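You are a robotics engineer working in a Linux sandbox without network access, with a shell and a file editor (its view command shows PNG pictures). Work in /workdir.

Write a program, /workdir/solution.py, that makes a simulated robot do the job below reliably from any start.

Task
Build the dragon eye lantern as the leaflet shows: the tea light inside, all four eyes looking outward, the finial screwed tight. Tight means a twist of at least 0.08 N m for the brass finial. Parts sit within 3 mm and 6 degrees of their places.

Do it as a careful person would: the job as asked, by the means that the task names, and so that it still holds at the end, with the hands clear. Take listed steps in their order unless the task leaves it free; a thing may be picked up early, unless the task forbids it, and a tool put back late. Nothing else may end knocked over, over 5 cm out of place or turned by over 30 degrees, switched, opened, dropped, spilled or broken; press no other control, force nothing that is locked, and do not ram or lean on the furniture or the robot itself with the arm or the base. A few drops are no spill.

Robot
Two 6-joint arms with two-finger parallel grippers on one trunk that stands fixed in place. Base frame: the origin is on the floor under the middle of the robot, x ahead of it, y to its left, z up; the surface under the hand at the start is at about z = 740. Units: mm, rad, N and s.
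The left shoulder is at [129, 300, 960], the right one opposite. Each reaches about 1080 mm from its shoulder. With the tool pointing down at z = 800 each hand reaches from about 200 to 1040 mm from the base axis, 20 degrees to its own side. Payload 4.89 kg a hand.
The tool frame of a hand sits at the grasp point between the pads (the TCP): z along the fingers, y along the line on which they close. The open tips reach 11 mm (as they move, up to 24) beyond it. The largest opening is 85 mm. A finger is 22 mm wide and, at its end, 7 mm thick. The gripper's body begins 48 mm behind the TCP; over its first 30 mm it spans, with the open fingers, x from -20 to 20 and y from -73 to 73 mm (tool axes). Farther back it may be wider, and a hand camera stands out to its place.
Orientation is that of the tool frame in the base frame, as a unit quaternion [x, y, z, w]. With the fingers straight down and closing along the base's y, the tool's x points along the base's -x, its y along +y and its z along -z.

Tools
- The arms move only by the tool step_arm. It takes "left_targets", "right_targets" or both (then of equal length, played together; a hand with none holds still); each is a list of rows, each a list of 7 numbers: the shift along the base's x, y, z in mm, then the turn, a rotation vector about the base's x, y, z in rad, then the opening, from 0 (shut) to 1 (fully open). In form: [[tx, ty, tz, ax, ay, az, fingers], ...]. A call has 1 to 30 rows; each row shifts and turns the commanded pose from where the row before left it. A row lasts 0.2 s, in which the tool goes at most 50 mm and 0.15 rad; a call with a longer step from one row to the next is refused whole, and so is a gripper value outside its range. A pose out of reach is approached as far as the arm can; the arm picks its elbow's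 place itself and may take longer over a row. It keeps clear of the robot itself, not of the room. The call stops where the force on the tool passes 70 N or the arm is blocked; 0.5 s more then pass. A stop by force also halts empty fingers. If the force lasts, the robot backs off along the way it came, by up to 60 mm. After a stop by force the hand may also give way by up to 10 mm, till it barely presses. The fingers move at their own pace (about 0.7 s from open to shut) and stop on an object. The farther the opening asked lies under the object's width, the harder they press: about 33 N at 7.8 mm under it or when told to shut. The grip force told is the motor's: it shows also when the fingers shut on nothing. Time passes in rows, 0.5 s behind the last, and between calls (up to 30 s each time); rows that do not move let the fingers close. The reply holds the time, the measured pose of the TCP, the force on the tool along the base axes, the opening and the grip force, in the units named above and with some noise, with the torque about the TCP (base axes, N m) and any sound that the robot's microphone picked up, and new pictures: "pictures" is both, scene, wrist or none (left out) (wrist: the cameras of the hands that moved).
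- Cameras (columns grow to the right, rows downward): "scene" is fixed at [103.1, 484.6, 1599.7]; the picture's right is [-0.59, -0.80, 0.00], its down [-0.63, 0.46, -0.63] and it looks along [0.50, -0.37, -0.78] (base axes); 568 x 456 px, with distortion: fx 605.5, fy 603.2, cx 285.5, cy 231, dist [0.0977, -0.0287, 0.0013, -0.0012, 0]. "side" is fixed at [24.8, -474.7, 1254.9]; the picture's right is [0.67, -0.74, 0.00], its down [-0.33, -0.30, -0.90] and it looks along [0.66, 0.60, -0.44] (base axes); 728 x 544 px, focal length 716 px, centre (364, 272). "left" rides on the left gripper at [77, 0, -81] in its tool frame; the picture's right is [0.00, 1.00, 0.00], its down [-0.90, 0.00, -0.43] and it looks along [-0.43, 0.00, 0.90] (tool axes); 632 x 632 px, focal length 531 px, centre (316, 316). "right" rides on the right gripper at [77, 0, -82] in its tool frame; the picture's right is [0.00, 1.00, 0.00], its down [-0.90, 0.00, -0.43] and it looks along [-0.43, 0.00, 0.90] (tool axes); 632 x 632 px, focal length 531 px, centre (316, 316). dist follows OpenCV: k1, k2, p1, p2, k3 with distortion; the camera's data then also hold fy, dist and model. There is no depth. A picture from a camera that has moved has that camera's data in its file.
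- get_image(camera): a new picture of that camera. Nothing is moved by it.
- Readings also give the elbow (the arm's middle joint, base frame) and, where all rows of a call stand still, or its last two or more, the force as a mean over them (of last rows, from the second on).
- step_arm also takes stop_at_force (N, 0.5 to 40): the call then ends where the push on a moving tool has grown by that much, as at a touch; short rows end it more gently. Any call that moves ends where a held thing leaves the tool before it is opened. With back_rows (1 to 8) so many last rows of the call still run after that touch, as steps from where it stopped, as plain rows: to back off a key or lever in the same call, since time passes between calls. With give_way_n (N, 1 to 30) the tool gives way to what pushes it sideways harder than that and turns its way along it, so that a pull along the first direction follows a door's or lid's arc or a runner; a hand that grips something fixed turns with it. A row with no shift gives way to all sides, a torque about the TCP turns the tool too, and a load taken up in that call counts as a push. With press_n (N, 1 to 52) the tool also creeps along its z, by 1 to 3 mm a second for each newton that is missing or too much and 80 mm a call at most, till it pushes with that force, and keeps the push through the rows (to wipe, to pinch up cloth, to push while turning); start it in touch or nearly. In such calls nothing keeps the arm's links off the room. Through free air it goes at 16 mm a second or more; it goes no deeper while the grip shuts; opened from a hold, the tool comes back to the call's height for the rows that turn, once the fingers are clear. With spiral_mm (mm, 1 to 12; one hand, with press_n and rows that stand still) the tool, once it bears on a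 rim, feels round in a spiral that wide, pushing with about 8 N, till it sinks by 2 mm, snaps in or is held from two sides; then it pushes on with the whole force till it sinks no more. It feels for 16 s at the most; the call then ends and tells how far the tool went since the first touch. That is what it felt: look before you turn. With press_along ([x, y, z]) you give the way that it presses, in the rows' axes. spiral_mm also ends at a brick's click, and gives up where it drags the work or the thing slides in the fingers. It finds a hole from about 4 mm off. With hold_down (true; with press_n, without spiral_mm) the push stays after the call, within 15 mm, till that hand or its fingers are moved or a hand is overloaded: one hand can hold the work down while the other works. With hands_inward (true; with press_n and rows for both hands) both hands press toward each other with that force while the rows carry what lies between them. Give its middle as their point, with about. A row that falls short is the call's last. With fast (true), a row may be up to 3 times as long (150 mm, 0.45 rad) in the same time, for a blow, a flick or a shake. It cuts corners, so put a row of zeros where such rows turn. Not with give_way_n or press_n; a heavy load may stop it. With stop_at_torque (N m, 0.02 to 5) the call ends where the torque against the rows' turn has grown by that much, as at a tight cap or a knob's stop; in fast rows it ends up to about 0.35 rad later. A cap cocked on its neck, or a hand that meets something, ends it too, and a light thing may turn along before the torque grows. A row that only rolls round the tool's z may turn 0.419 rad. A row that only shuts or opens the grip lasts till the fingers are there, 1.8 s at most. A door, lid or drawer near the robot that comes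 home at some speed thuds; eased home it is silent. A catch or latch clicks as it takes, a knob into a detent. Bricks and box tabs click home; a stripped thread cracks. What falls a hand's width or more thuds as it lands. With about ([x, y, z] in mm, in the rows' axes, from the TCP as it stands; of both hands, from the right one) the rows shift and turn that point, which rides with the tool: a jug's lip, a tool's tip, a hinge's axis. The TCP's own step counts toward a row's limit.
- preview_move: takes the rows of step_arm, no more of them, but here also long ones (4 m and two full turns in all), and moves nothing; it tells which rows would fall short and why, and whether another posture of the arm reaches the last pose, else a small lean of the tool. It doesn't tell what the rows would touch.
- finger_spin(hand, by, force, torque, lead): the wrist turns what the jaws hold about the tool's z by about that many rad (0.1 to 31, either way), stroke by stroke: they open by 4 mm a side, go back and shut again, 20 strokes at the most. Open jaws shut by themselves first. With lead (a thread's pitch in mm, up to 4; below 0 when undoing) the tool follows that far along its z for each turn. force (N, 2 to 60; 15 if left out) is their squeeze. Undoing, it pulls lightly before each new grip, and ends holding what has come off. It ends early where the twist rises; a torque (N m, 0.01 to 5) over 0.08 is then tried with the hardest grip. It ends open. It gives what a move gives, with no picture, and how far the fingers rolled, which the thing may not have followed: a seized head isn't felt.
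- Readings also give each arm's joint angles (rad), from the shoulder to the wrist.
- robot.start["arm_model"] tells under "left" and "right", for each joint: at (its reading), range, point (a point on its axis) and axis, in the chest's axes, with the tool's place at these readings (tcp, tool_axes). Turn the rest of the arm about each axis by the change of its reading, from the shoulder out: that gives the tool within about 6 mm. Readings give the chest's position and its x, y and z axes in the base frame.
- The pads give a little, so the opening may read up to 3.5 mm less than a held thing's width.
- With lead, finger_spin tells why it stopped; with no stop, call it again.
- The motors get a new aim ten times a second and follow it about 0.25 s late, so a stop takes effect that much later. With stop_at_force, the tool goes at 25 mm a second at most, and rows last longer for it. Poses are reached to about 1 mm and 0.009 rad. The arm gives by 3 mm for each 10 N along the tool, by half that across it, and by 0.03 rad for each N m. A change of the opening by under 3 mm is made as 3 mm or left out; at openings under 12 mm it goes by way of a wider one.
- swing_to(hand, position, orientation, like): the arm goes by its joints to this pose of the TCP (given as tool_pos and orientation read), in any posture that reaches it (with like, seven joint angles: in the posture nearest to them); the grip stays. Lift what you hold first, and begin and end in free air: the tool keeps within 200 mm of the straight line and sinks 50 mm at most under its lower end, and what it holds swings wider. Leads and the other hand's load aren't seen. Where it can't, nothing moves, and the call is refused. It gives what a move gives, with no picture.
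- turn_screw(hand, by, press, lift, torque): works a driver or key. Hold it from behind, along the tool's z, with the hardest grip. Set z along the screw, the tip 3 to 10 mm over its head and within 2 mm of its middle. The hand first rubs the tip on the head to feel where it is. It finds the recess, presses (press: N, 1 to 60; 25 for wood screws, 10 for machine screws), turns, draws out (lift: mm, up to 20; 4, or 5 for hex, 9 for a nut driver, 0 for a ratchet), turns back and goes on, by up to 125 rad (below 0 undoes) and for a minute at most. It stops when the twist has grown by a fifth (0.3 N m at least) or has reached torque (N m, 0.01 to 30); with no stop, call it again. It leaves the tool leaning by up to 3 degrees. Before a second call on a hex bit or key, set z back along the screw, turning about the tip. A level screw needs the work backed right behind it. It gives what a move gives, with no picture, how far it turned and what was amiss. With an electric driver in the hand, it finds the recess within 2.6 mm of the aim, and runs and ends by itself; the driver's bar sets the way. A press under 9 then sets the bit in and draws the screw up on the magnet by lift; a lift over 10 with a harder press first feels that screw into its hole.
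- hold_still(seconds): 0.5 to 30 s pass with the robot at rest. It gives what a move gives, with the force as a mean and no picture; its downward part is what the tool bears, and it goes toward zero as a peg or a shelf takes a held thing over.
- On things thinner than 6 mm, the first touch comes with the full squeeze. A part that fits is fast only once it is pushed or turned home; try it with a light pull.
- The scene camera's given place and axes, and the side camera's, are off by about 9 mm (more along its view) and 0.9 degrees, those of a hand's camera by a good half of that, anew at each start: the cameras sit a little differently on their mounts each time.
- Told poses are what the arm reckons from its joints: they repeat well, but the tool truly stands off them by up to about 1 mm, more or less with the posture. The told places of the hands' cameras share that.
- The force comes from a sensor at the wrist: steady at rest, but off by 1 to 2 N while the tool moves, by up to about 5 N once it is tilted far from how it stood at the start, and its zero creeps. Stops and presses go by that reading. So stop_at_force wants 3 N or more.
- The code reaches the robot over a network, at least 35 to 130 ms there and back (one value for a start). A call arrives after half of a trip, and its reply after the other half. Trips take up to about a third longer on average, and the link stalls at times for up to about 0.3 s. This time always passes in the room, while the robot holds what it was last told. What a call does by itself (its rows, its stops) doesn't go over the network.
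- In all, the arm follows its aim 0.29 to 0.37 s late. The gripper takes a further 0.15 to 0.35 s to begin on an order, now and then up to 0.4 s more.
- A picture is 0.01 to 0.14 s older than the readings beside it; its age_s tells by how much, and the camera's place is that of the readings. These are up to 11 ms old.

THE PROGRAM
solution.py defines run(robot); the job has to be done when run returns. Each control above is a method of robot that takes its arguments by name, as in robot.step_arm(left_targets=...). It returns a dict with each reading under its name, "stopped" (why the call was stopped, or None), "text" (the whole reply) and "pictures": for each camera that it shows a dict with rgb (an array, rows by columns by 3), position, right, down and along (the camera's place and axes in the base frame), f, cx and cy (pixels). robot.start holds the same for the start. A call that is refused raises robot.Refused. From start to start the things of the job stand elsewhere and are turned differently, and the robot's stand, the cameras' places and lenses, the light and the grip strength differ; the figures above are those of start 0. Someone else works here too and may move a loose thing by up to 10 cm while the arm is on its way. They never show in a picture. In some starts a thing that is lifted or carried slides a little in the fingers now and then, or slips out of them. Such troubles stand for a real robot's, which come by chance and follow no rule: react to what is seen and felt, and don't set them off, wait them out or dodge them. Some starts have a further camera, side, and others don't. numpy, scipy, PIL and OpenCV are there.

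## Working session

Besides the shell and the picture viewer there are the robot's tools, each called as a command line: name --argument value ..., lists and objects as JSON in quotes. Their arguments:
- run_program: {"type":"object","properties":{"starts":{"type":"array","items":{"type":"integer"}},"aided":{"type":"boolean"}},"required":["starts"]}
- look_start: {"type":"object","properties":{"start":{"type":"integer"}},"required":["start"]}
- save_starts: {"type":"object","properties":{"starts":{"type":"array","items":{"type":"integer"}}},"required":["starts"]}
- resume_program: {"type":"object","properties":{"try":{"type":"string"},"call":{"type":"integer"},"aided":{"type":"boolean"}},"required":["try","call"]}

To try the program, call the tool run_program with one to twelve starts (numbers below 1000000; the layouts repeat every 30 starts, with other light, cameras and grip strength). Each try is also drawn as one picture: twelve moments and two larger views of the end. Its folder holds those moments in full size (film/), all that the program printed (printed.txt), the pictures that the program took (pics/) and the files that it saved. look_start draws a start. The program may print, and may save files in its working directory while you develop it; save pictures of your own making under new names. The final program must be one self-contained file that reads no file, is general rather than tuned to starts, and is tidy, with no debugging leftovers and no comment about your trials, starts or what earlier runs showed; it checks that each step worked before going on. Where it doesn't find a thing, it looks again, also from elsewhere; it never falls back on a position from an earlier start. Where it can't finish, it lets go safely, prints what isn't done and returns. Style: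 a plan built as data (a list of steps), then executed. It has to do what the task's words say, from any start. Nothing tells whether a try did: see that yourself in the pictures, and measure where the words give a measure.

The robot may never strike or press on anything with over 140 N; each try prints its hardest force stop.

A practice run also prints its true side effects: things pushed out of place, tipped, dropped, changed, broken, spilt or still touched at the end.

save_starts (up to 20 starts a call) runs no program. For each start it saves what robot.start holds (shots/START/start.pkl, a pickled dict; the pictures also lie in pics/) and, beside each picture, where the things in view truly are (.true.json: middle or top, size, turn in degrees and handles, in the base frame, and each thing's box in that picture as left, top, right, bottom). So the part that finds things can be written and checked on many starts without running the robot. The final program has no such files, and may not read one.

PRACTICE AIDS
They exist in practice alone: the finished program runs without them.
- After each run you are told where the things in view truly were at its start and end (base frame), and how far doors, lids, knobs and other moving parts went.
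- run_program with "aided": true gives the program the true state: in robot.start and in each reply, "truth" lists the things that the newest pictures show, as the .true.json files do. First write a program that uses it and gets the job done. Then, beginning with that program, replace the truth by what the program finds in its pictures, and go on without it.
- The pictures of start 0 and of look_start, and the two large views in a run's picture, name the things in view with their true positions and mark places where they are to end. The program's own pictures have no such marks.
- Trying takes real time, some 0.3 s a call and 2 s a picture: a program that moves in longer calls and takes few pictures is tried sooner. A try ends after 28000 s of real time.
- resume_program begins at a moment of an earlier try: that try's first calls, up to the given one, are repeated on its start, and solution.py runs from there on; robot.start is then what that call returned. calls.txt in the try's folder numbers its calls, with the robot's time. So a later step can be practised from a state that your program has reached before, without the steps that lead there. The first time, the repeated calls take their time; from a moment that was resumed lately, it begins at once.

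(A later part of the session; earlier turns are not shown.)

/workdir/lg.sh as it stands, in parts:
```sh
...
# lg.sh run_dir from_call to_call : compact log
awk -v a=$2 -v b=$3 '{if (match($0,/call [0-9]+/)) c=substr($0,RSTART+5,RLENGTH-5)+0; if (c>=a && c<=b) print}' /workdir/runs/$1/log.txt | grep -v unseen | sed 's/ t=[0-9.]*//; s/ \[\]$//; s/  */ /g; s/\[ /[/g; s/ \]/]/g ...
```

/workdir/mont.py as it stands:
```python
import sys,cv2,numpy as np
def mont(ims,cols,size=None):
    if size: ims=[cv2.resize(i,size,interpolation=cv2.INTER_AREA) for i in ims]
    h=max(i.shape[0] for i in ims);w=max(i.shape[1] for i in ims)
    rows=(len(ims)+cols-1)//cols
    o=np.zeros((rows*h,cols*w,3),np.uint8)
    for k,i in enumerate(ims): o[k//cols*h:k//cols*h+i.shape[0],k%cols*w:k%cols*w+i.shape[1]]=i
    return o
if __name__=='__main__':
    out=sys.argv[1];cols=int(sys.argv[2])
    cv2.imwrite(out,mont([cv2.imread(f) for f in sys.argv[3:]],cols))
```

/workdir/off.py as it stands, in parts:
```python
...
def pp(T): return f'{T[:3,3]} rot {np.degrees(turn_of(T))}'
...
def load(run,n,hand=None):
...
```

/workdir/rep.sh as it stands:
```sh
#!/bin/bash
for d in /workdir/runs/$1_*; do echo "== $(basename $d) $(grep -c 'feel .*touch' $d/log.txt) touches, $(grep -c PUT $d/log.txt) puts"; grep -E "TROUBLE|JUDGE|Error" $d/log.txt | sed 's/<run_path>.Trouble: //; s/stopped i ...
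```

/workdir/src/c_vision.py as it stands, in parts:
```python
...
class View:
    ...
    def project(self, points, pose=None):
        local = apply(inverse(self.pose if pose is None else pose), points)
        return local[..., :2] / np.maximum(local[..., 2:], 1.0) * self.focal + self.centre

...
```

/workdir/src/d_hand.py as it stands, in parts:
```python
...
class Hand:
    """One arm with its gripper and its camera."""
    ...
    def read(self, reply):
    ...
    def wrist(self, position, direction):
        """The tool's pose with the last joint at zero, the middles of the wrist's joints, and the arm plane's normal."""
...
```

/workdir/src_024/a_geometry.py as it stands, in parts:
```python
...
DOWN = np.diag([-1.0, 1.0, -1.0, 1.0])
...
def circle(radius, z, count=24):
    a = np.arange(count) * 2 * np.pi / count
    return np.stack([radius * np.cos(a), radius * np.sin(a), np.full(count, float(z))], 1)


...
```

run_program --starts '[1,5,8,9,11,12,13,14,15,16,17,18]' --aided true

```text
start 1: the program ran to its end; ended at 822 s after 400 calls; force stops 0; side effects: none; picture: runs/027_start1/film.png
truly, at the start (base frame, mm): lantern base middle [580.0, 144.0, 754.0], turned -27.0 degrees; electric tea light middle [509.0, -61.0, 761.0], turned 27.0 degrees; grooved post middle [586.0, -13.0, 802.0], turned -85.0 degrees; eye pane middle [514.0, 324.0, 793.0], turned -87.0 degrees; grooved post middle [633.0, -9.0, 802.0], turned -85.0 degrees; eye pane middle [563.0, 326.0, 793.0], turned -87.0 degrees; grooved post middle [681.0, -5.0, 802.0], turned -85.0 degrees; eye pane middle [613.0, 329.0, 793.0], turned -87.0 degrees; grooved post middle [729.0, 0.0, 802.0], turned -85.0 degrees; eye pane middle [663.0, 331.0, 793.0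], turned -87.0 degrees; lantern roof middle [603.0, -173.0, 772.0], turned -95.0 degrees; brass finial middle [719.0, 139.0, 755.0], turned -41.0 degrees; pane holder middle [594.0, 328.0, 753.0], turned -87.0 degrees; post holder middle [657.0, -7.0, 753.0], turned -85.0 degrees; nylon bush middle [578.0, -356.0, 761.0], turned -90.0 degrees
truly, at the end (base frame, mm): lantern base middle [580.0, 144.0, 754.0], turned -27.0 degrees; grooved post middle [598.0, 88.0, 802.0], turned -117.0 degrees; eye pane middle [559.0, 103.0, 809.0], turned -27.0 degrees; grooved post middle [523.0, 126.0, 802.0], turned -117.0 degrees; grooved post middle [637.0, 162.0, 802.0], turned -117.0 degrees; eye pane middle [621.0, 123.0, 809.0], turned 63.0 degrees; lantern roof middle [580.0, 144.0, 876.0], turned -117.0 degrees; brass finial middle [580.0, 144.0, 914.0], turned 5.0 degrees; post holder middle [657.0, -7.0, 753.0], turned -85.0 degrees; pane holder middle [594.0, 328.0, 753.0], turned -87.0 degrees; leaflet middle [964.0, 85.0, 873.0], turned -99.0 degrees; thick washer middle [578.0, -494.0, 759.0], turned -90.0 degrees; thick washer middle [578.0, -448.0, 759.0], turned -90.0 degrees; nylon bush middle [578.0, -402.0, 761.0], turned -90.0 degrees; nylon bush middle [578.0, -356.0, 761.0], turned -90.0 degrees; centring pin middle [630.0, -485.0, 768.0], turned -90.0 degrees
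Trouble: the tea light is not where it was.
The lantern is built; the finial took a twist of 0.17 N m.

start 5: the program ran to its end; ended at 841 s after 426 calls; force stops 0; side effects: none; picture: runs/027_start5/film.png
truly, at the start (base frame, mm): lantern base middle [532.0, 196.0, 754.0], turned -173.0 degrees; electric tea light middle [681.0, 69.0, 761.0], turned 97.0 degrees; grooved post middle [461.0, 5.0, 802.0], turned -79.0 degrees; eye pane middle [495.0, 437.0, 793.0], turned -114.0 degrees; grooved post middle [508.0, 14.0, 802.0], turned -79.0 degrees; eye pane middle [540.0, 417.0, 793.0], turned -114.0 degrees; grooved post middle [555.0, 23.0, 802.0], turned -79.0 degrees; eye pane middle [586.0, 396.0, 793.0], turned -114.0 degrees; grooved post middle [602.0, 32.0, 802.0], turned -79.0 degrees; eye pane middle [632.0, 376.0, 793.0], turned -114.0 degrees; lantern roof middle [649.0, -165.0, 772.0], turned 68.0 degrees; brass finial middle [429.0, 199.0, 755.0], turned 0.0 degrees; pane holder middle [568.0, 404.0, 753.0], turned -114.0 degrees; post holder middle [531.0, 19.0, 753.0], turned -79.0 degrees; spacer pillar middle [530.0, -315.0, 776.0], turned -90.0 degrees; leaflet middle [877.0, 149.0, 873.0], turned -85.0 degrees
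truly, at the end (base frame, mm): lantern base middle [532.0, 196.0, 754.0], turned -173.0 degrees; grooved post middle [486.0, 233.0, 802.0], turned -83.0 degrees; grooved post middle [579.0, 160.0, 802.0], turned -83.0 degrees; eye pane middle [538.0, 151.0, 809.0], turned 7.0 degrees; grooved post middle [496.0, 150.0, 802.0], turned -84.0 degrees; eye pane middle [487.0, 191.0, 809.0], turned -83.0 degrees; lantern roof middle [532.0, 196.0, 877.0], turned 97.0 degrees; brass finial middle [532.0, 196.0, 914.0], turned 38.0 degrees; post holder middle [531.0, 19.0, 753.0], turned -79.0 degrees; pane holder middle [569.0, 404.0, 753.0], turned -114.0 degrees; leaflet middle [877.0, 149.0, 873.0], turned -85.0 degrees; thick washer middle [478.0, -444.0, 759.0], turned -90.0 degrees; thick washer middle [478.0, -398.0, 759.0], turned -90.0 degrees; centring pin middle [530.0, -435.0, 768.0], turned -90.0 degrees; nylon bush middle [478.0, -352.0, 761.0], turned -90.0 degrees; spacer pillar middle [530.0, -375.0, 776.0], turned -90.0 degrees
The lantern is built; the finial took a twist of 0.18 N m.

start 8: the program ran to its end; ended at 817 s after 402 calls; force stops 0; side effects: none; picture: runs/027_start8/film.png
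truly, at the start (base frame, mm): lantern base middle [680.0, 147.0, 754.0], turned -73.0 degrees; electric tea light middle [518.0, 54.0, 761.0], turned -107.0 degrees; grooved post middle [589.0, 25.0, 802.0], turned -89.0 degrees; eye pane middle [502.0, 393.0, 793.0], turned -90.0 degrees; grooved post middle [637.0, 25.0, 802.0], turned -89.0 degrees; eye pane middle [552.0, 394.0, 793.0], turned -90.0 degrees; grooved post middle [685.0, 25.0, 802.0], turned -89.0 degrees; eye pane middle [602.0, 394.0, 793.0], turned -90.0 degrees; grooved post middle [733.0, 26.0, 802.0], turned -89.0 degrees; eye pane middle [652.0, 394.0, 793.0], turned -90.0 degrees; lantern roof middle [667.0, -139.0, 772.0], turned 180.0 degrees; brass finial middle [816.0, 274.0, 755.0], turned 110.0 degrees; post holder middle [661.0, 25.0, 753.0], turned -89.0 degrees; pane holder middle [583.0, 394.0, 753.0], turned -90.0 degrees; spacer pillar middle [630.0, -315.0, 776.0], turned -90.0 degrees; nylon bush middle [578.0, -306.0, 761.0], turned -90.0 degrees
truly, at the end (base frame, mm): lantern base middle [680.0, 147.0, 754.0], turned -73.0 degrees; grooved post middle [628.0, 175.0, 802.0], turned -74.0 degrees; eye pane middle [694.0, 103.0, 809.0], turned 17.0 degrees; grooved post middle [733.0, 118.0, 802.0], turned -74.0 degrees; grooved post middle [652.0, 94.0, 802.0], turned -73.0 degrees; eye pane middle [636.0, 133.0, 809.0], turned -73.0 degrees; lantern roof middle [681.0, 147.0, 876.0], turned -163.0 degrees; brass finial middle [681.0, 147.0, 914.0], turned 99.0 degrees; post holder middle [661.0, 25.0, 753.0], turned -89.0 degrees; leaflet middle [981.0, 124.0, 873.0], turned -87.0 degrees; pane holder middle [583.0, 394.0, 753.0], turned -90.0 degrees; thick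 washer middle [578.0, -444.0, 759.0], turned -90.0 degrees; thick washer middle [578.0, -398.0, 759.0], turned -90.0 degrees; bridge bar middle [525.0, -620.0, 744.0], turned -88.0 degrees; nylon bush middle [578.0, -352.0, 761.0], turned -90.0 degrees; centring pin middle [630.0, -435.0, 768.0], turned -90.0 degrees
The lantern is built; the finial took a twist of 0.19 N m.

start 9: the program ran to its end; ended at 682 s after 313 calls; force stops 0; side effects: none; picture: runs/027_start9/film.png
truly, at the start (base frame, mm): lantern base middle [481.0, 170.0, 754.0], turned -66.0 degrees; electric tea light middle [452.0, 0.0, 761.0], turned -98.0 degrees; grooved post middle [528.0, 18.0, 802.0], turned -91.0 degrees; eye pane middle [503.0, 422.0, 793.0], turned -110.0 degrees; grooved post middle [576.0, 18.0, 802.0], turned -91.0 degrees; eye pane middle [550.0, 404.0, 793.0], turned -110.0 degrees; grooved post middle [624.0, 17.0, 802.0], turned -91.0 degrees; eye pane middle [596.0, 387.0, 793.0], turned -110.0 degrees; grooved post middle [672.0, 17.0, 802.0], turned -91.0 degrees; eye pane middle [643.0, 369.0, 793.0], turned -110.0 degrees; lantern roof middle [708.0, -144.0, 772.0], turned -33.0 degrees; brass finial middle [638.0, 255.0, 755.0], turned -45.0 degrees; post holder middle [600.0, 18.0, 753.0], turned -91.0 degrees; pane holder middle [578.0, 394.0, 753.0], turned -110.0 degrees; spacer pillar middle [530.0, -315.0, 776.0], turned -90.0 degrees; nylon bush middle [478.0, -306.0, 761.0], turned -90.0 degrees
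truly, at the end (base frame, mm): lantern base middle [481.0, 169.0, 754.0], turned -66.0 degrees; grooved post middle [426.0, 191.0, 802.0], turned -66.0 degrees; grooved post middle [536.0, 148.0, 802.0], turned -66.0 degrees; eye pane middle [500.0, 128.0, 809.0], turned 24.0 degrees; grooved post middle [460.0, 114.0, 802.0], turned -156.0 degrees; eye pane middle [439.0, 151.0, 809.0], turned -66.0 degrees; lantern roof middle [482.0, 169.0, 877.0], turned 24.0 degrees; brass finial middle [482.0, 169.0, 914.0], turned -52.0 degrees; post holder middle [600.0, 18.0, 753.0], turned -91.0 degrees; pane holder middle [578.0, 394.0, 753.0], turned -111.0 degrees; thick washer middle [478.0, -444.0, 759.0], turned -90.0 degrees; thick washer middle [478.0, -398.0, 759.0], turned -90.0 degrees; centring pin middle [530.0, -435.0, 768.0], turned -90.0 degrees; nylon bush middle [478.0, -352.0, 761.0], turned -90.0 degrees; spacer pillar middle [530.0, -375.0, 776.0], turned -90.0 degrees; bridge bar middle [425.0, -620.0, 744.0], turned -88.0 degrees
The lantern is built; the finial took a twist of 0.18 N m.

start 11: the program ran to its end; ended at 760 s after 363 calls; force stops 0; side effects: none; picture: runs/027_start11/film.png
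truly, at the start (base frame, mm): lantern base middle [648.0, 247.0, 754.0], turned 131.0 degrees; electric tea light middle [518.0, -122.0, 761.0], turned -38.0 degrees; grooved post middle [581.0, 53.0, 802.0], turned -104.0 degrees; eye pane middle [481.0, 428.0, 793.0], turned -85.0 degrees; grooved post middle [627.0, 42.0, 802.0], turned -104.0 degrees; eye pane middle [531.0, 432.0, 793.0], turned -85.0 degrees; grooved post middle [674.0, 30.0, 802.0], turned -104.0 degrees; eye pane middle [581.0, 436.0, 793.0], turned -85.0 degrees; grooved post middle [721.0, 19.0, 802.0], turned -104.0 degrees; eye pane middle [631.0, 440.0, 793.0], turned -85.0 degrees; lantern roof middle [629.0, -102.0, 772.0], turned -80.0 degrees; brass finial middle [801.0, 197.0, 755.0], turned -110.0 degrees; post holder middle [651.0, 36.0, 753.0], turned -104.0 degrees; spacer pillar middle [630.0, -265.0, 776.0], turned -90.0 degrees; nylon bush middle [578.0, -256.0, 761.0], turned -90.0 degrees; pane holder middle [561.0, 434.0, 753.0], turned -85.0 degrees
truly, at the end (base frame, mm): lantern base middle [649.0, 247.0, 754.0], turned 130.0 degrees; grooved post middle [654.0, 306.0, 802.0], turned -50.0 degrees; grooved post middle [644.0, 188.0, 802.0], turned -141.0 degrees; eye pane middle [684.0, 276.0, 809.0], turned 130.0 degrees; grooved post middle [590.0, 252.0, 802.0], turned -50.0 degrees; eye pane middle [614.0, 217.0, 809.0], turned -50.0 degrees; grooved post middle [708.0, 242.0, 802.0], turned -49.0 degrees; eye pane middle [679.0, 212.0, 809.0], turned 40.0 degrees; lantern roof middle [649.0, 247.0, 877.0], turned -50.0 degrees; brass finial middle [649.0, 247.0, 914.0], turned -129.0 degrees; pane holder middle [561.0, 434.0, 753.0], turned -85.0 degrees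; post holder middle [651.0, 36.0, 753.0], turned -104.0 degrees; leaflet middle [958.0, 171.0, 873.0], turned -85.0 degrees; bridge bar middle [525.0, -570.0, 744.0], turned -88.0 degrees; thick washer middle [578.0, -394.0, 759.0], turned -90.0 degrees; thick washer middle [578.0, -348.0, 759.0], turned -90.0 degrees
The lantern is built; the finial took a twist of 0.19 N m.

start 12: the program ran to its end; ended at 493 s after 267 calls; force stops 0; side effects: none; picture: runs/027_start12/film.png
truly, at the start (base frame, mm): lantern base middle [677.0, 143.0, 754.0], turned -2.0 degrees; electric tea light middle [584.0, -55.0, 761.0], turned 14.0 degrees; grooved post middle [667.0, 27.0, 802.0], turned -121.0 degrees; eye pane middle [611.0, 306.0, 793.0], turned -83.0 degrees; grooved post middle [708.0, 2.0, 802.0], turned -121.0 degrees; eye pane middle [661.0, 312.0, 793.0], turned -83.0 degrees; grooved post middle [749.0, -23.0, 802.0], turned -121.0 degrees; eye pane middle [710.0, 318.0, 793.0], turned -83.0 degrees; grooved post middle [790.0, -48.0, 802.0], turned -121.0 degrees; eye pane middle [760.0, 324.0, 793.0], turned -83.0 degrees; lantern roof middle [784.0, -192.0, 772.0], turned 161.0 degrees; brass finial middle [831.0, 339.0, 755.0], turned 158.0 degrees; post holder middle [729.0, -11.0, 753.0], turned -121.0 degrees; pane holder middle [691.0, 315.0, 753.0], turned -83.0 degrees
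truly, at the end (base frame, mm): lantern base middle [677.0, 143.0, 754.0], turned -2.0 degrees; grooved post middle [721.0, 183.0, 802.0], turned -92.0 degrees; eye pane middle [676.0, 97.0, 809.0], turned -2.0 degrees; grooved post middle [637.0, 187.0, 802.0], turned -93.0 degrees; eye pane middle [680.0, 188.0, 809.0], turned 178.0 degrees; grooved post middle [718.0, 99.0, 802.0], turned -92.0 degrees; eye pane middle [631.0, 145.0, 809.0], turned -92.0 degrees; grooved post middle [634.0, 103.0, 802.0], turned -92.0 degrees; eye pane middle [723.0, 141.0, 809.0], turned 88.0 degrees; lantern roof middle [703.0, 477.0, 772.0], turned -167.0 degrees; brass finial middle [831.0, 339.0, 755.0], turned 158.0 degrees; pane holder middle [691.0, 316.0, 753.0], turned -83.0 degrees; thick washer middle [628.0, -494.0, 759.0], turned -90.0 degrees; thick washer middle [628.0, -448.0, 759.0], turned -90.0 degrees; nylon bush middle [628.0, -402.0, 761.0], turned -90.0 degrees
side); the commanded pose is now the measured one.
Trouble: the arm stopped: stopped in row 3 (left hand): the arm was blocked (forearm on something outside); the commanded pose is now the measured one.
Trouble: the arm stopped: stopped in row 3 (left hand): the arm was blocked; the commanded pose is now the measured one.
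Trouble: the arm stopped: stopped in row 3 (left hand): the arm was blocked (forearm on something outside); the commanded pose is now the measured one.
Trouble: the arm stopped: stopped in row 4 (left hand): the arm was blocked; the commanded pose is now the measured one.
Trouble: the arm stopped: stopped in row 3 (left hand): the arm was blocked; the commanded pose is now the measured one.
Trouble: the arm stopped: stopped in row 3 (left hand): the arm was blocked; the commanded pose is now the measured one.
Trouble: the arm stopped: stopped in row 4 (left hand): the arm was blocked; the commanded pose is now the measured one.
Trouble: the arm stopped: stopped in row 3 (left hand): the arm was blocked; the commanded pose is now the measured one.
Trouble: the arm stopped: stopped in row 4 (left hand): the arm was blocked (forearm on something outside); the commanded pose is now the measured one.
Trouble: the arm stopped: stopped in row 3 (left hand): the arm was blocked; the commanded pose is now the measured one.
Trouble: the arm stopped: stopped in row 3 (left hand): the arm was blocked; the commanded pose is now the measured one.
Trouble: the arm stopped: stopped in row 3 (left hand): the arm was blocked; the commanded pose is now the measured one.
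Trouble: the arm stopped: stopped in row 3 (left hand): the arm was blocked (forearm on something outside); the commanded pose is now the measured one.
Trouble: the arm stopped: stopped in row 3 (left hand): the arm was blocked (forearm on something outside); the commanded pose is now the measured one.
Trouble: the arm stopped: stopped in row 3 (left hand): the arm was blocked (forearm on something outside); the commanded pose is now the measured one.
Trouble: the arm stopped: stopped in row 3 (left hand): the arm was blocked; the commanded pose is now the measured one.
Trouble: the arm stopped: stopped in row 3 (left hand): the arm was blocked (forearm on something outside); the commanded pose is now the measured one.
Trouble: the arm stopped: stopped in row 3 (left hand): the arm was blocked (forearm on something outside); the commanded pose is now the measured one.
Not done: roof, finial

start 13: the program ran to its end; ended at 577 s after 250 calls; force stops 0; side effects: none; picture: runs/027_start13/film.png
truly, at the start (base frame, mm): lantern base middle [596.0, 119.0, 754.0], turned -84.0 degrees; electric tea light middle [572.0, -167.0, 761.0], turned 74.0 degrees; grooved post middle [581.0, -28.0, 802.0], turned -94.0 degrees; eye pane middle [557.0, 354.0, 793.0], turned -101.0 degrees; grooved post middle [629.0, -32.0, 802.0], turned -94.0 degrees; eye pane middle [607.0, 344.0, 793.0], turned -101.0 degrees; grooved post middle [677.0, -35.0, 802.0], turned -94.0 degrees; eye pane middle [656.0, 335.0, 793.0], turned -101.0 degrees; grooved post middle [725.0, -39.0, 802.0], turned -94.0 degrees; eye pane middle [705.0, 325.0, 793.0], turned -101.0 degrees; lantern roof middle [810.0, -167.0, 772.0], turned -1.0 degrees; brass finial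 middle [712.0, 197.0, 755.0], turned 105.0 degrees; pane holder middle [637.0, 338.0, 753.0], turned -101.0 degrees; post holder middle [653.0, -34.0, 753.0], turned -94.0 degrees; leaflet middle [879.0, 194.0, 873.0], turned -94.0 degrees; nylon bush middle [578.0, -356.0, 761.0], turned -90.0 degrees
truly, at the end (base frame, mm): lantern base middle [596.0, 119.0, 754.0], turned -84.0 degrees; grooved post middle [633.0, 165.0, 802.0], turned -84.0 degrees; eye pane middle [592.0, 164.0, 809.0], turned -174.0 degrees; grooved post middle [550.0, 156.0, 802.0], turned -84.0 degrees; eye pane middle [601.0, 73.0, 809.0], turned 6.0 degrees; grooved post middle [642.0, 81.0, 802.0], turned -84.0 degrees; eye pane middle [641.0, 123.0, 809.0], turned 96.0 degrees; grooved post middle [558.0, 73.0, 802.0], turned -84.0 degrees; eye pane middle [703.0, 325.0, 793.0], turned -101.0 degrees; lantern roof middle [810.0, -167.0, 772.0], turned -1.0 degrees; brass finial middle [712.0, 197.0, 755.0], turned 105.0 degrees; pane holder middle [637.0, 338.0, 753.0], turned -101.0 degrees; leaflet middle [879.0, 194.0, 873.0], turned -94.0 degrees; post holder middle [653.0, -34.0, 753.0], turned -94.0 degrees; thick washer middle [578.0, -494.0, 759.0], turned -90.0 degrees; thick washer middle [578.0, -448.0, 759.0], turned -90.0 degrees
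Trouble: the post is not where it was.
Trouble: the arm stopped: stopped in row 6 (left hand): the force on the tool changed by as much as was asked; the commanded pose now lies on the row's line, as far along as the tool got.
Trouble: the post cannot be taken where it lies.
Trouble: the post cannot be taken where it lies.
Trouble: the post cannot be taken where it lies.
Trouble: the post cannot be taken where it lies.
Trouble: the post cannot be taken where it lies.
Trouble: the post cannot be taken where it lies.
Trouble: the post cannot be taken where it lies.
Trouble: the post cannot be taken where it lies.
Trouble: the post cannot be taken where it lies.
Trouble: the post cannot be taken where it lies.
Trouble: the post cannot be taken where it lies.
Trouble: the post cannot be taken where it lies.
Trouble: the post cannot be taken where it lies.
Trouble: the post cannot be taken where it lies.
Trouble: the post cannot be taken where it lies.
Trouble: the post cannot be taken where it lies.
Trouble: the post cannot be taken where it lies.
Trouble: the post cannot be taken where it lies.
Not done: post, pane, roof, finial

start 14: the program ran to its end; ended at 918 s after 409 calls; force stops 0; side effects: none; picture: runs/027_start14/film.png
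truly, at the start (base frame, mm): lantern base middle [644.0, 214.0, 754.0], turned -177.0 degrees; electric tea light middle [503.0, 225.0, 761.0], turned 38.0 degrees; grooved post middle [534.0, 66.0, 802.0], turned -96.0 degrees; eye pane middle [473.0, 397.0, 793.0], turned -65.0 degrees; grooved post middle [582.0, 61.0, 802.0], turned -96.0 degrees; eye pane middle [518.0, 418.0, 793.0], turned -65.0 degrees; grooved post middle [630.0, 56.0, 802.0], turned -96.0 degrees; eye pane middle [563.0, 439.0, 793.0], turned -65.0 degrees; grooved post middle [677.0, 51.0, 802.0], turned -96.0 degrees; eye pane middle [608.0, 461.0, 793.0], turned -65.0 degrees; lantern roof middle [523.0, -109.0, 772.0], turned 56.0 degrees; brass finial middle [461.0, 298.0, 755.0], turned -49.0 degrees; post holder middle [606.0, 59.0, 753.0], turned -96.0 degrees; pane holder middle [546.0, 431.0, 753.0], turned -65.0 degrees; spacer pillar middle [530.0, -265.0, 776.0], turned -90.0 degrees; nylon bush middle [478.0, -256.0, 761.0], turned -90.0 degrees
truly, at the end (base frame, mm): lantern base middle [644.0, 214.0, 754.0], turned -178.0 degrees; grooved post middle [685.0, 257.0, 802.0], turned -88.0 degrees; eye pane middle [646.0, 168.0, 809.0], turned 2.0 degrees; grooved post middle [601.0, 254.0, 802.0], turned -88.0 degrees; grooved post middle [687.0, 173.0, 802.0], turned -87.0 degrees; eye pane middle [598.0, 212.0, 809.0], turned -88.0 degrees; grooved post middle [604.0, 170.0, 802.0], turned -88.0 degrees; lantern roof middle [645.0, 214.0, 877.0], turned 92.0 degrees; brass finial middle [645.0, 214.0, 914.0], turned -95.0 degrees; leaflet middle [858.0, 295.0, 873.0], turned -99.0 degrees; post holder middle [606.0, 59.0, 753.0], turned -96.0 degrees; pane holder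 middle [546.0, 431.0, 753.0], turned -65.0 degrees; thick washer middle [478.0, -394.0, 759.0], turned -90.0 degrees; bridge bar middle [425.0, -570.0, 744.0], turned -88.0 degrees; centring pin middle [530.0, -385.0, 768.0], turned -90.0 degrees; thick washer middle [478.0, -348.0, 759.0], turned -90.0 degrees
Trouble: the tea light does not sit right in the fingers.
The lantern is built; the finial took a twist of 0.19 N m.

start 15: the program ran to its end; ended at 717 s after 331 calls; force stops 0; side effects: none; picture: runs/027_start15/film.png
truly, at the start (base frame, mm): lantern base middle [577.0, 102.0, 754.0], turned 69.0 degrees; electric tea light middle [469.0, -158.0, 761.0], turned 133.0 degrees; grooved post middle [457.0, -77.0, 802.0], turned -70.0 degrees; eye pane middle [578.0, 314.0, 793.0], turned -79.0 degrees; grooved post middle [502.0, -60.0, 802.0], turned -70.0 degrees; eye pane middle [627.0, 323.0, 793.0], turned -79.0 degrees; grooved post middle [547.0, -43.0, 802.0], turned -70.0 degrees; eye pane middle [676.0, 332.0, 793.0], turned -79.0 degrees; grooved post middle [592.0, -27.0, 802.0], turned -70.0 degrees; eye pane middle [726.0, 342.0, 793.0], turned -79.0 degrees; lantern roof middle [664.0, -195.0, 772.0], turned 94.0 degrees; brass finial middle [463.0, 248.0, 755.0], turned -2.0 degrees; post holder middle [525.0, -52.0, 753.0], turned -70.0 degrees; pane holder middle [657.0, 329.0, 753.0], turned -79.0 degrees; spacer pillar middle [580.0, -365.0, 776.0], turned -90.0 degrees; nylon bush middle [528.0, -356.0, 761.0], turned -90.0 degrees
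truly, at the end (base frame, mm): lantern base middle [577.0, 101.0, 754.0], turned 69.0 degrees; grooved post middle [523.0, 77.0, 802.0], turned -111.0 degrees; eye pane middle [561.0, 59.0, 809.0], turned -21.0 degrees; grooved post middle [632.0, 126.0, 802.0], turned -111.0 degrees; eye pane middle [595.0, 144.0, 809.0], turned 159.0 degrees; grooved post middle [553.0, 156.0, 802.0], turned -111.0 degrees; grooved post middle [601.0, 47.0, 802.0], turned -21.0 degrees; eye pane middle [535.0, 118.0, 809.0], turned -111.0 degrees; lantern roof middle [578.0, 102.0, 877.0], turned 69.0 degrees; brass finial middle [578.0, 102.0, 914.0], turned -11.0 degrees; post holder middle [525.0, -52.0, 753.0], turned -70.0 degrees; pane holder middle [657.0, 329.0, 753.0], turned -79.0 degrees; thick washer middle [528.0, -494.0, 759.0], turned -90.0 degrees; thick washer middle [528.0, -448.0, 759.0], turned -90.0 degrees; leaflet middle [947.0, 40.0, 873.0], turned -93.0 degrees; nylon bush middle [528.0, -402.0, 761.0], turned -90.0 degrees
The lantern is built; the finial took a twist of 0.17 N m.

start 16: the program ran to its end; ended at 653 s after 312 calls; force stops 0; side effects: none; picture: runs/027_start16/film.png
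truly, at the start (base frame, mm): lantern base middle [568.0, 141.0, 754.0], turned -5.0 degrees; electric tea light middle [401.0, 38.0, 761.0], turned -49.0 degrees; grooved post middle [528.0, -31.0, 802.0], turned -69.0 degrees; eye pane middle [458.0, 380.0, 793.0], turned -104.0 degrees; grooved post middle [573.0, -13.0, 802.0], turned -69.0 degrees; eye pane middle [506.0, 368.0, 793.0], turned -104.0 degrees; grooved post middle [618.0, 4.0, 802.0], turned -69.0 degrees; eye pane middle [555.0, 356.0, 793.0], turned -104.0 degrees; grooved post middle [662.0, 22.0, 802.0], turned -69.0 degrees; eye pane middle [603.0, 344.0, 793.0], turned -104.0 degrees; lantern roof middle [516.0, -178.0, 772.0], turned 11.0 degrees; brass finial middle [441.0, 116.0, 755.0], turned -23.0 degrees; post holder middle [595.0, -5.0, 753.0], turned -69.0 degrees; pane holder middle [536.0, 361.0, 753.0], turned -104.0 degrees; spacer pillar middle [530.0, -315.0, 776.0], turned -90.0 degrees; nylon bush middle [478.0, -306.0, 761.0], turned -90.0 degrees
truly, at the end (base frame, mm): lantern base middle [568.0, 141.0, 754.0], turned -5.0 degrees; electric tea light middle [568.0, 141.0, 773.0], turned -65.0 degrees; grooved post middle [615.0, 181.0, 803.0], turned -95.0 degrees; eye pane middle [572.0, 188.0, 809.0], turned 175.0 degrees; grooved post middle [530.0, 188.0, 802.0], turned -95.0 degrees; eye pane middle [563.0, 93.0, 809.0], turned -6.0 degrees; grooved post middle [606.0, 92.0, 802.0], turned -95.0 degrees; eye pane middle [615.0, 134.0, 814.0], turned 82.0 degrees; grooved post middle [522.0, 101.0, 802.0], turned -5.0 degrees; eye pane middle [522.0, 144.0, 810.0], turned -96.0 degrees; lantern roof middle [758.0, -151.0, 772.0], turned 176.0 degrees;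 brass finial middle [441.0, 116.0, 755.0], turned -23.0 degrees; post holder middle [595.0, -5.0, 753.0], turned -69.0 degrees; puppet eyeball middle [607.0, -330.0, 767.0], turned -90.0 degrees; spacer pillar middle [530.0, -315.0, 776.0], turned -90.0 degrees; puppet eyeball middle [607.0, -420.0, 767.0], turned -90.0 degrees
Trouble: the roof does not go in.
Trouble: the roof cannot be taken where it lies.
Trouble: the roof cannot be taken where it lies.
Trouble: the roof cannot be taken where it lies.
Trouble: the roof cannot be taken where it lies.
Trouble: the roof cannot be taken where it lies.
Trouble: the roof cannot be taken where it lies.
Trouble: the roof cannot be taken where it lies.
Trouble: the roof cannot be taken where it lies.
Trouble: the roof cannot be taken where it lies.
Trouble: the roof cannot be taken where it lies.
Trouble: the roof cannot be taken where it lies.
Trouble: the roof cannot be taken where it lies.
Trouble: the roof cannot be taken where it lies.
Trouble: the roof cannot be taken where it lies.
Trouble: the roof cannot be taken where it lies.
Trouble: the roof cannot be taken where it lies.
Trouble: the roof cannot be taken where it lies.
Trouble: the roof cannot be taken where it lies.
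Trouble: the roof cannot be taken where it lies.
Not done: roof, finial

start 17: the program ran to its end; ended at 762 s after 352 calls; force stops 0; side effects: none; picture: runs/027_start17/film.png
truly, at the start (base frame, mm): lantern base middle [652.0, 129.0, 754.0], turned -63.0 degrees; electric tea light middle [636.0, -108.0, 761.0], turned 131.0 degrees; grooved post middle [513.0, -18.0, 802.0], turned -88.0 degrees; eye pane middle [531.0, 312.0, 793.0], turned -63.0 degrees; grooved post middle [561.0, -17.0, 802.0], turned -88.0 degrees; eye pane middle [575.0, 335.0, 793.0], turned -63.0 degrees; grooved post middle [609.0, -15.0, 802.0], turned -88.0 degrees; eye pane middle [620.0, 358.0, 793.0], turned -63.0 degrees; grooved post middle [657.0, -14.0, 802.0], turned -88.0 degrees; eye pane middle [664.0, 380.0, 793.0], turned -63.0 degrees; lantern roof middle [633.0, -228.0, 772.0], turned -113.0 degrees; brass finial middle [755.0, 350.0, 755.0], turned 86.0 degrees; post holder middle [585.0, -16.0, 753.0], turned -88.0 degrees; pane holder middle [602.0, 349.0, 753.0], turned -63.0 degrees; leaflet middle [889.0, 82.0, 873.0], turned -78.0 degrees; spacer pillar middle [580.0, -365.0, 776.0], turned -90.0 degrees
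truly, at the end (base frame, mm): lantern base middle [652.0, 129.0, 754.0], turned -63.0 degrees; eye pane middle [673.0, 88.0, 810.0], turned 27.0 degrees; grooved post middle [596.0, 148.0, 802.0], turned -63.0 degrees; eye pane middle [612.0, 108.0, 809.0], turned -63.0 degrees; grooved post middle [708.0, 111.0, 802.0], turned -63.0 degrees; grooved post middle [634.0, 72.0, 802.0], turned -154.0 degrees; lantern roof middle [652.0, 128.0, 877.0], turned -64.0 degrees; brass finial middle [652.0, 128.0, 914.0], turned 89.0 degrees; post holder middle [585.0, -16.0, 753.0], turned -88.0 degrees; leaflet middle [889.0, 82.0, 873.0], turned -78.0 degrees; pane holder middle [602.0, 349.0, 753.0], turned -63.0 degrees; thick washer middle [528.0, -494.0, 759.0], turned -90.0 degrees; thick washer middle [528.0, -448.0, 759.0], turned -90.0 degrees; nylon bush middle [528.0, -402.0, 761.0], turned -90.0 degrees; centring pin middle [580.0, -485.0, 768.0], turned -90.0 degrees; spacer pillar middle [580.0, -425.0, 776.0], turned -90.0 degrees
The lantern is built; the finial took a twist of 0.26 N m.

start 18: the program ran to its end; ended at 745 s after 340 calls; force stops 0; side effects: none; picture: runs/027_start18/film.png
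truly, at the start (base frame, mm): lantern base middle [585.0, 152.0, 754.0], turned 157.0 degrees; electric tea light middle [415.0, 147.0, 761.0], turned 169.0 degrees; grooved post middle [423.0, -41.0, 802.0], turned -66.0 degrees; eye pane middle [393.0, 296.0, 793.0], turned -88.0 degrees; grooved post middle [467.0, -22.0, 802.0], turned -66.0 degrees; eye pane middle [443.0, 298.0, 793.0], turned -88.0 degrees; grooved post middle [511.0, -2.0, 802.0], turned -66.0 degrees; eye pane middle [493.0, 300.0, 793.0], turned -88.0 degrees; grooved post middle [555.0, 17.0, 802.0], turned -66.0 degrees; eye pane middle [543.0, 302.0, 793.0], turned -88.0 degrees; lantern roof middle [402.0, -229.0, 772.0], turned -166.0 degrees; brass finial middle [596.0, 403.0, 755.0], turned -127.0 degrees; pane holder middle [473.0, 299.0, 753.0], turned -88.0 degrees; post holder middle [489.0, -12.0, 753.0], turned -66.0 degrees; spacer pillar middle [480.0, -365.0, 776.0], turned -90.0 degrees; leaflet middle [823.0, 128.0, 873.0], turned -77.0 degrees
truly, at the end (base frame, mm): lantern base middle [586.0, 152.0, 754.0], turned 156.0 degrees; grooved post middle [607.0, 97.0, 802.0], turned -114.0 degrees; eye pane middle [567.0, 110.0, 809.0], turned -24.0 degrees; grooved post middle [530.0, 131.0, 802.0], turned -113.0 degrees; lantern roof middle [586.0, 152.0, 877.0], turned -114.0 degrees; brass finial middle [586.0, 152.0, 914.0], turned -155.0 degrees; leaflet middle [823.0, 128.0, 873.0], turned -77.0 degrees; pane holder middle [473.0, 299.0, 753.0], turned -88.0 degrees; post holder middle [489.0, -12.0, 753.0], turned -66.0 degrees; thick washer middle [428.0, -494.0, 759.0], turned -90.0 degrees; centring pin middle [480.0, -485.0, 768.0], turned -90.0 degrees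; thick washer middle [428.0, -448.0, 759.0], turned -90.0 degrees; spacer pillar middle [480.0, -425.0, 776.0], turned -90.0 degrees; nylon bush middle [428.0, -402.0, 761.0], turned -90.0 degrees; spacer pillar middle [480.0, -365.0, 776.0], turned -90.0 degrees; nylon bush middle [428.0, -356.0, 761.0], turned -90.0 degrees
The lantern is built; the finial took a twist of 0.18 N m.
```

```bash
cd /workdir && ./rep.sh 027 3 | cut -c1-190; grep -n "PICK roof" -A14 runs/027_start12/log.txt | grep -v unseen | sed 's/ t=[0-9.]*//; s/ \[\]$//; s/  */ /g; s/\[ /[/g' | cut -c1-200 | head -30
```

```text
== 027_start1 11 touches, 11 puts
      1 TROUBLE the tea light is not where it was n162 e0.11 t0.11 c0.01 BAD
      1 JUDGE light 1.1/-0/0, post 0.6/0/0, post 0.6/0/0, post 0.6/0/0, post 0.8/0/0, pane 1.8/0/0, pane 1.8/0/0, pane 1.8/0/0, pane 1.8/0/0, roof 0.5/0/0, inial 1.0/0/0 cpu=116
== 027_start11 11 touches, 11 puts
      1 JUDGE light 0.5/-0/0, post 0.2/-0/0, post 0.2/-1/0, post 0.2/0/0, post 0.2/1/0, pane 1.3/0/0, pane 1.3/0/0, pane 1.9/0/0, pane 1.9/0/0, roof 0.5/0/0, inial 1.0/-0/0 cpu=119
== 027_start12 10 touches, 9 puts
      1 TROUBLE the arm stopped: row 21 : the arm was blocked (forearm on something outside) n559 e0.84 t0.87 c0.99
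      2 TROUBLE the arm stopped: row 3 : the arm was blocked (forearm on something outside) n559 e0.84 t0.87 c0.99
      1 TROUBLE the arm stopped: row 3 : the arm was blocked n559 e0.84 t0.87 c0.99
== 027_start13 11 touches, 11 puts
      1 TROUBLE the post is not where it was n78 e0.69 t0.46 c0.33 BAD
      1 TROUBLE the arm stopped: row 6 : the force on the tool changed by as much as was asked; the commanded pose now lies on the row's line, as far along as the tool got n451 e0.90 t0.91 c
     18 TROUBLE the post cannot be taken where it lies n125 e0.67 t0.64 c0.97
== 027_start14 16 touches, 12 puts
      1 TROUBLE the tea light does not sit right in the fingers n146 e0.69 t0.66 c0.49 BAD
      1 JUDGE light 0.5/-0/0, post 0.7/0/0, post 0.7/0/0, post 0.7/1/0, post 0.8/0/0, pane 1.9/0/0, pane 1.0/0/0, pane 1.9/0/0, pane 1.9/0/0, roof 1.1/-0/0, inial 1.4/0/0 cpu=164
== 027_start15 13 touches, 11 puts
      1 JUDGE light 0.5/-0/0, post 0.3/0/0, post 1.1/0/0, post 0.8/0/0, post 0.3/0/0, pane 0.8/0/0, pane 2.7/0/0, pane 1.8/0/0, pane 1.4/0/0, roof 1.5/0/0, inial 1.7/-0/0 cpu=89
== 027_start16 17 touches, 10 puts
      1 TROUBLE the roof does not go in n501 e0.77 t0.79 c1.00
     19 TROUBLE the roof cannot be taken where it lies n501 e0.77 t0.79 c1.00
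      1 JUDGE light 0.5/0/0, post 2.6/-0/4, post 1.5/0/2, post 3.5/0/4, post 1.9/0/2, pane 2.9/0/3, pane 4.1/-1/3, pane 6.3/-3/1, pane 2.2/-1/0, roof 363.7/1/0, inial 204.2/-0/0 cpu=172
== 027_start17 12 touches, 11 puts
      1 JUDGE light 0.5/-0/0, post 0.8/-1/0, post 0.8/0/0, post 0.6/0/0, post 0.6/-1/0, pane 1.9/0/0, pane 1.1/0/0, pane 1.6/0/0, pane 1.7/0/0, roof 1.1/-1/0, inial 1.4/0/0 cpu=112
== 027_start18 14 touches, 11 puts
      1 JUDGE light 0.5/0/0, post 0.5/0/0, post 0.6/1/0, post 0.8/1/0, post 0.8/0/0, pane 1.9/0/0, pane 1.6/1/0, pane 1.6/1/0, pane 2.8/0/0, roof 0.5/0/0, inial 1.0/0/0 cpu=115
== 027_start5 13 touches, 11 puts
      1 JUDGE light 1.5/0/0, post 0.5/-1/0, post 0.9/0/0, post 0.6/0/0, post 1.0/-1/0, pane 2.5/0/0, pane 2.2/0/0, pane 1.3/0/0, pane 1.2/0/0, roof 0.5/-0/0, inial 1.0/0/0 cpu=114
== 027_start8 13 touches, 11 puts
      1 JUDGE light 0.5/-0/0, post 0.5/0/0, post 0.5/-1/0, post 1.2/-1/0, post 0.6/0/0, pane 1.7/0/0, pane 2.0/0/0, pane 2.0/0/0, pane 2.0/0/0, roof 1.1/-0/0, inial 1.4/0/0 cpu=99
== 027_start9 11 touches, 11 puts
      1 JUDGE light 1.1/-0/0, post 0.6/0/0, post 0.8/0/0, post 0.5/0/0, post 0.5/0/0, pane 2.6/0/0, pane 1.9/0/0, pane 1.2/0/0, pane 1.6/0/0, roof 1.1/0/0, inial 1.4/0/0 cpu=95
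239:PICK roof [784.8 -192. 740.25] rot [0. 0. 70.85] grip [-5.33 0. 62.22] rot [0. -17.19 0. ]
240- look 57 call 208 at [779.13 -191.22 895.09] rot [-2.9 -16.99 -19.44]
241- fit roof n418 e0.89 t0.89 c1.00 [-0.27 0.6 -0.34] [0. 0. -0.02]
242- look 58 call 211 at [780.2 -190.03 840.66] rot [-2.83 -16.98 -18.96]
243- fit roof n613 e0.81 t0.79 c1.00 [0.25 -0.27 -0.13] [0. 0. -0.02]
244- grip 15.0 call 215 p=[779.8 -189.7 802.6] F=[-1.5 1.5 -0.1] M=[-0.21 -0.24 -0.02] w=23.6 gf=41.8 stop=None
245- look 59 call 218 at [779.78 -190.53 930.94] rot [-2.84 -16.96 -18.95]
246- load n559 e0.84 t0.87 c0.99 [0. 0.7 0.26] [0.01 -0.11 -0.02] held [13.59 0.66 61.29] rot [-0.05 17.09 0.03]
247-SET DOWN
248- MOVE off [3.12 -12.59 0.52] [-0.28 -0.16 -0.89] call 219 p=[598.1 466.8 931.1] F=[-1.2 0.4 -0.9] M=[-0.06 -0.14 -0.04] w=23.6 gf=42.3 stop=row 21 : the arm was blocked (forearm on something outsi
249-TROUBLE the arm stopped: stopped in row 21 (left hand): the arm was blocked (forearm on something outside); the commanded pose is now the measured one n559 e0.84 t0.87 c0.99
250-SET DOWN
251- MOVE off [-93.41 -20.91 0.82] [-0.09 -0.17 -15.51] call 221 p=[601.9 467.2 931.4] F=[-1.1 0.7 -1. ] M=[-0.11 -0.16 -0.04] w=23.6 gf=41.9 stop=row 3 : the arm was blocked (forearm on something out
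252-TROUBLE the arm stopped: stopped in row 3 (left hand): the arm was blocked (forearm on something outside); the commanded pose is now the measured one n559 e0.84 t0.87 c0.99
253-SET DOWN
```

View /workdir/runs/027_start12/film.png

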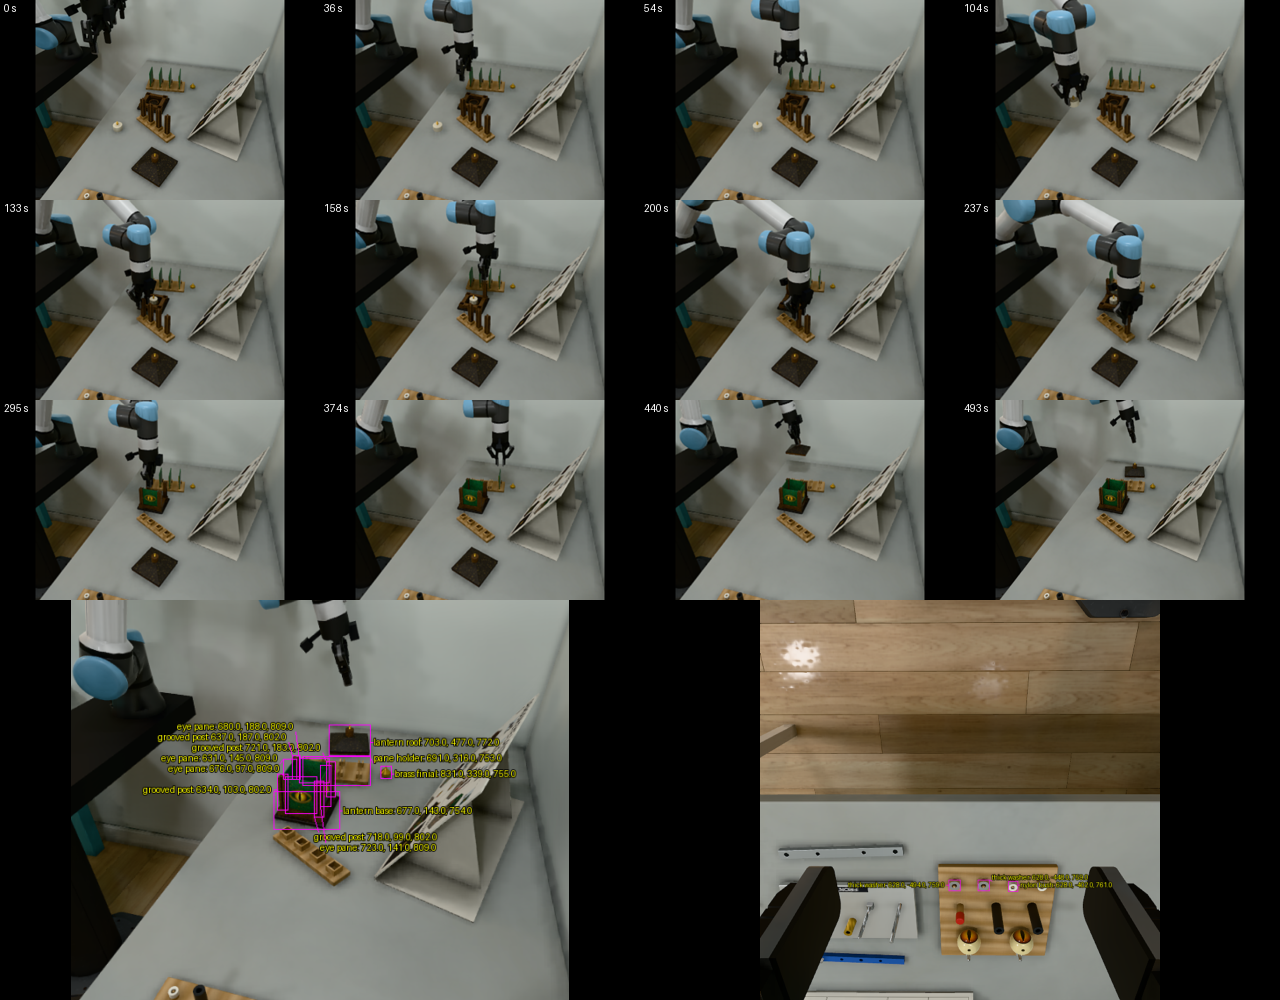

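```bash
cd /workdir && cat > t.py <<'E'
exec(open('off.py').read())
h=Hand.__new__(Hand);h.sign=1;h.shoulder=np.array([60.,420,960])
S=pickle.load(open(sorted(glob.glob('runs/027_start12/s_*'))[-1],'rb'));print(pp(S['aim']@DOWN),h.wrist(np.array([601.9,467.2,931.4]),S['aim'][:3,2])[1])
ims=[]
for s in (12,14,8):
  for n in (0,1):
    v=load('/workdir/runs/027_start%d'%s,n);im=(255*(v.image[...,::-1]/255)**.8).astype(np.uint8).copy()
    for y in range(580,760,50):
        for x in range(300,900,40):
            p=v.project(np.array([[x,y,740.]]))[0];cv2.circle(im,(int(p[0]),int(p[1])),2,(0,0,255) if y==630 else (255,0,0),-1)
    ims.append(im)
cv2.imwrite('v/a.png',cv2.resize(mont([ims[i] for i in (0,2,4,1,3,5)],3),None,fx=.8,fy=.8))
E
python t.py
```

```text
[719.95 141.35 896.05] rot [ -0.13  -0.38 -91.94] [[ 601.24  468.58 1173.4 ]
 [ 506.92  435.36 1173.33]
 [ 464.72  555.14 1173.33]]
```

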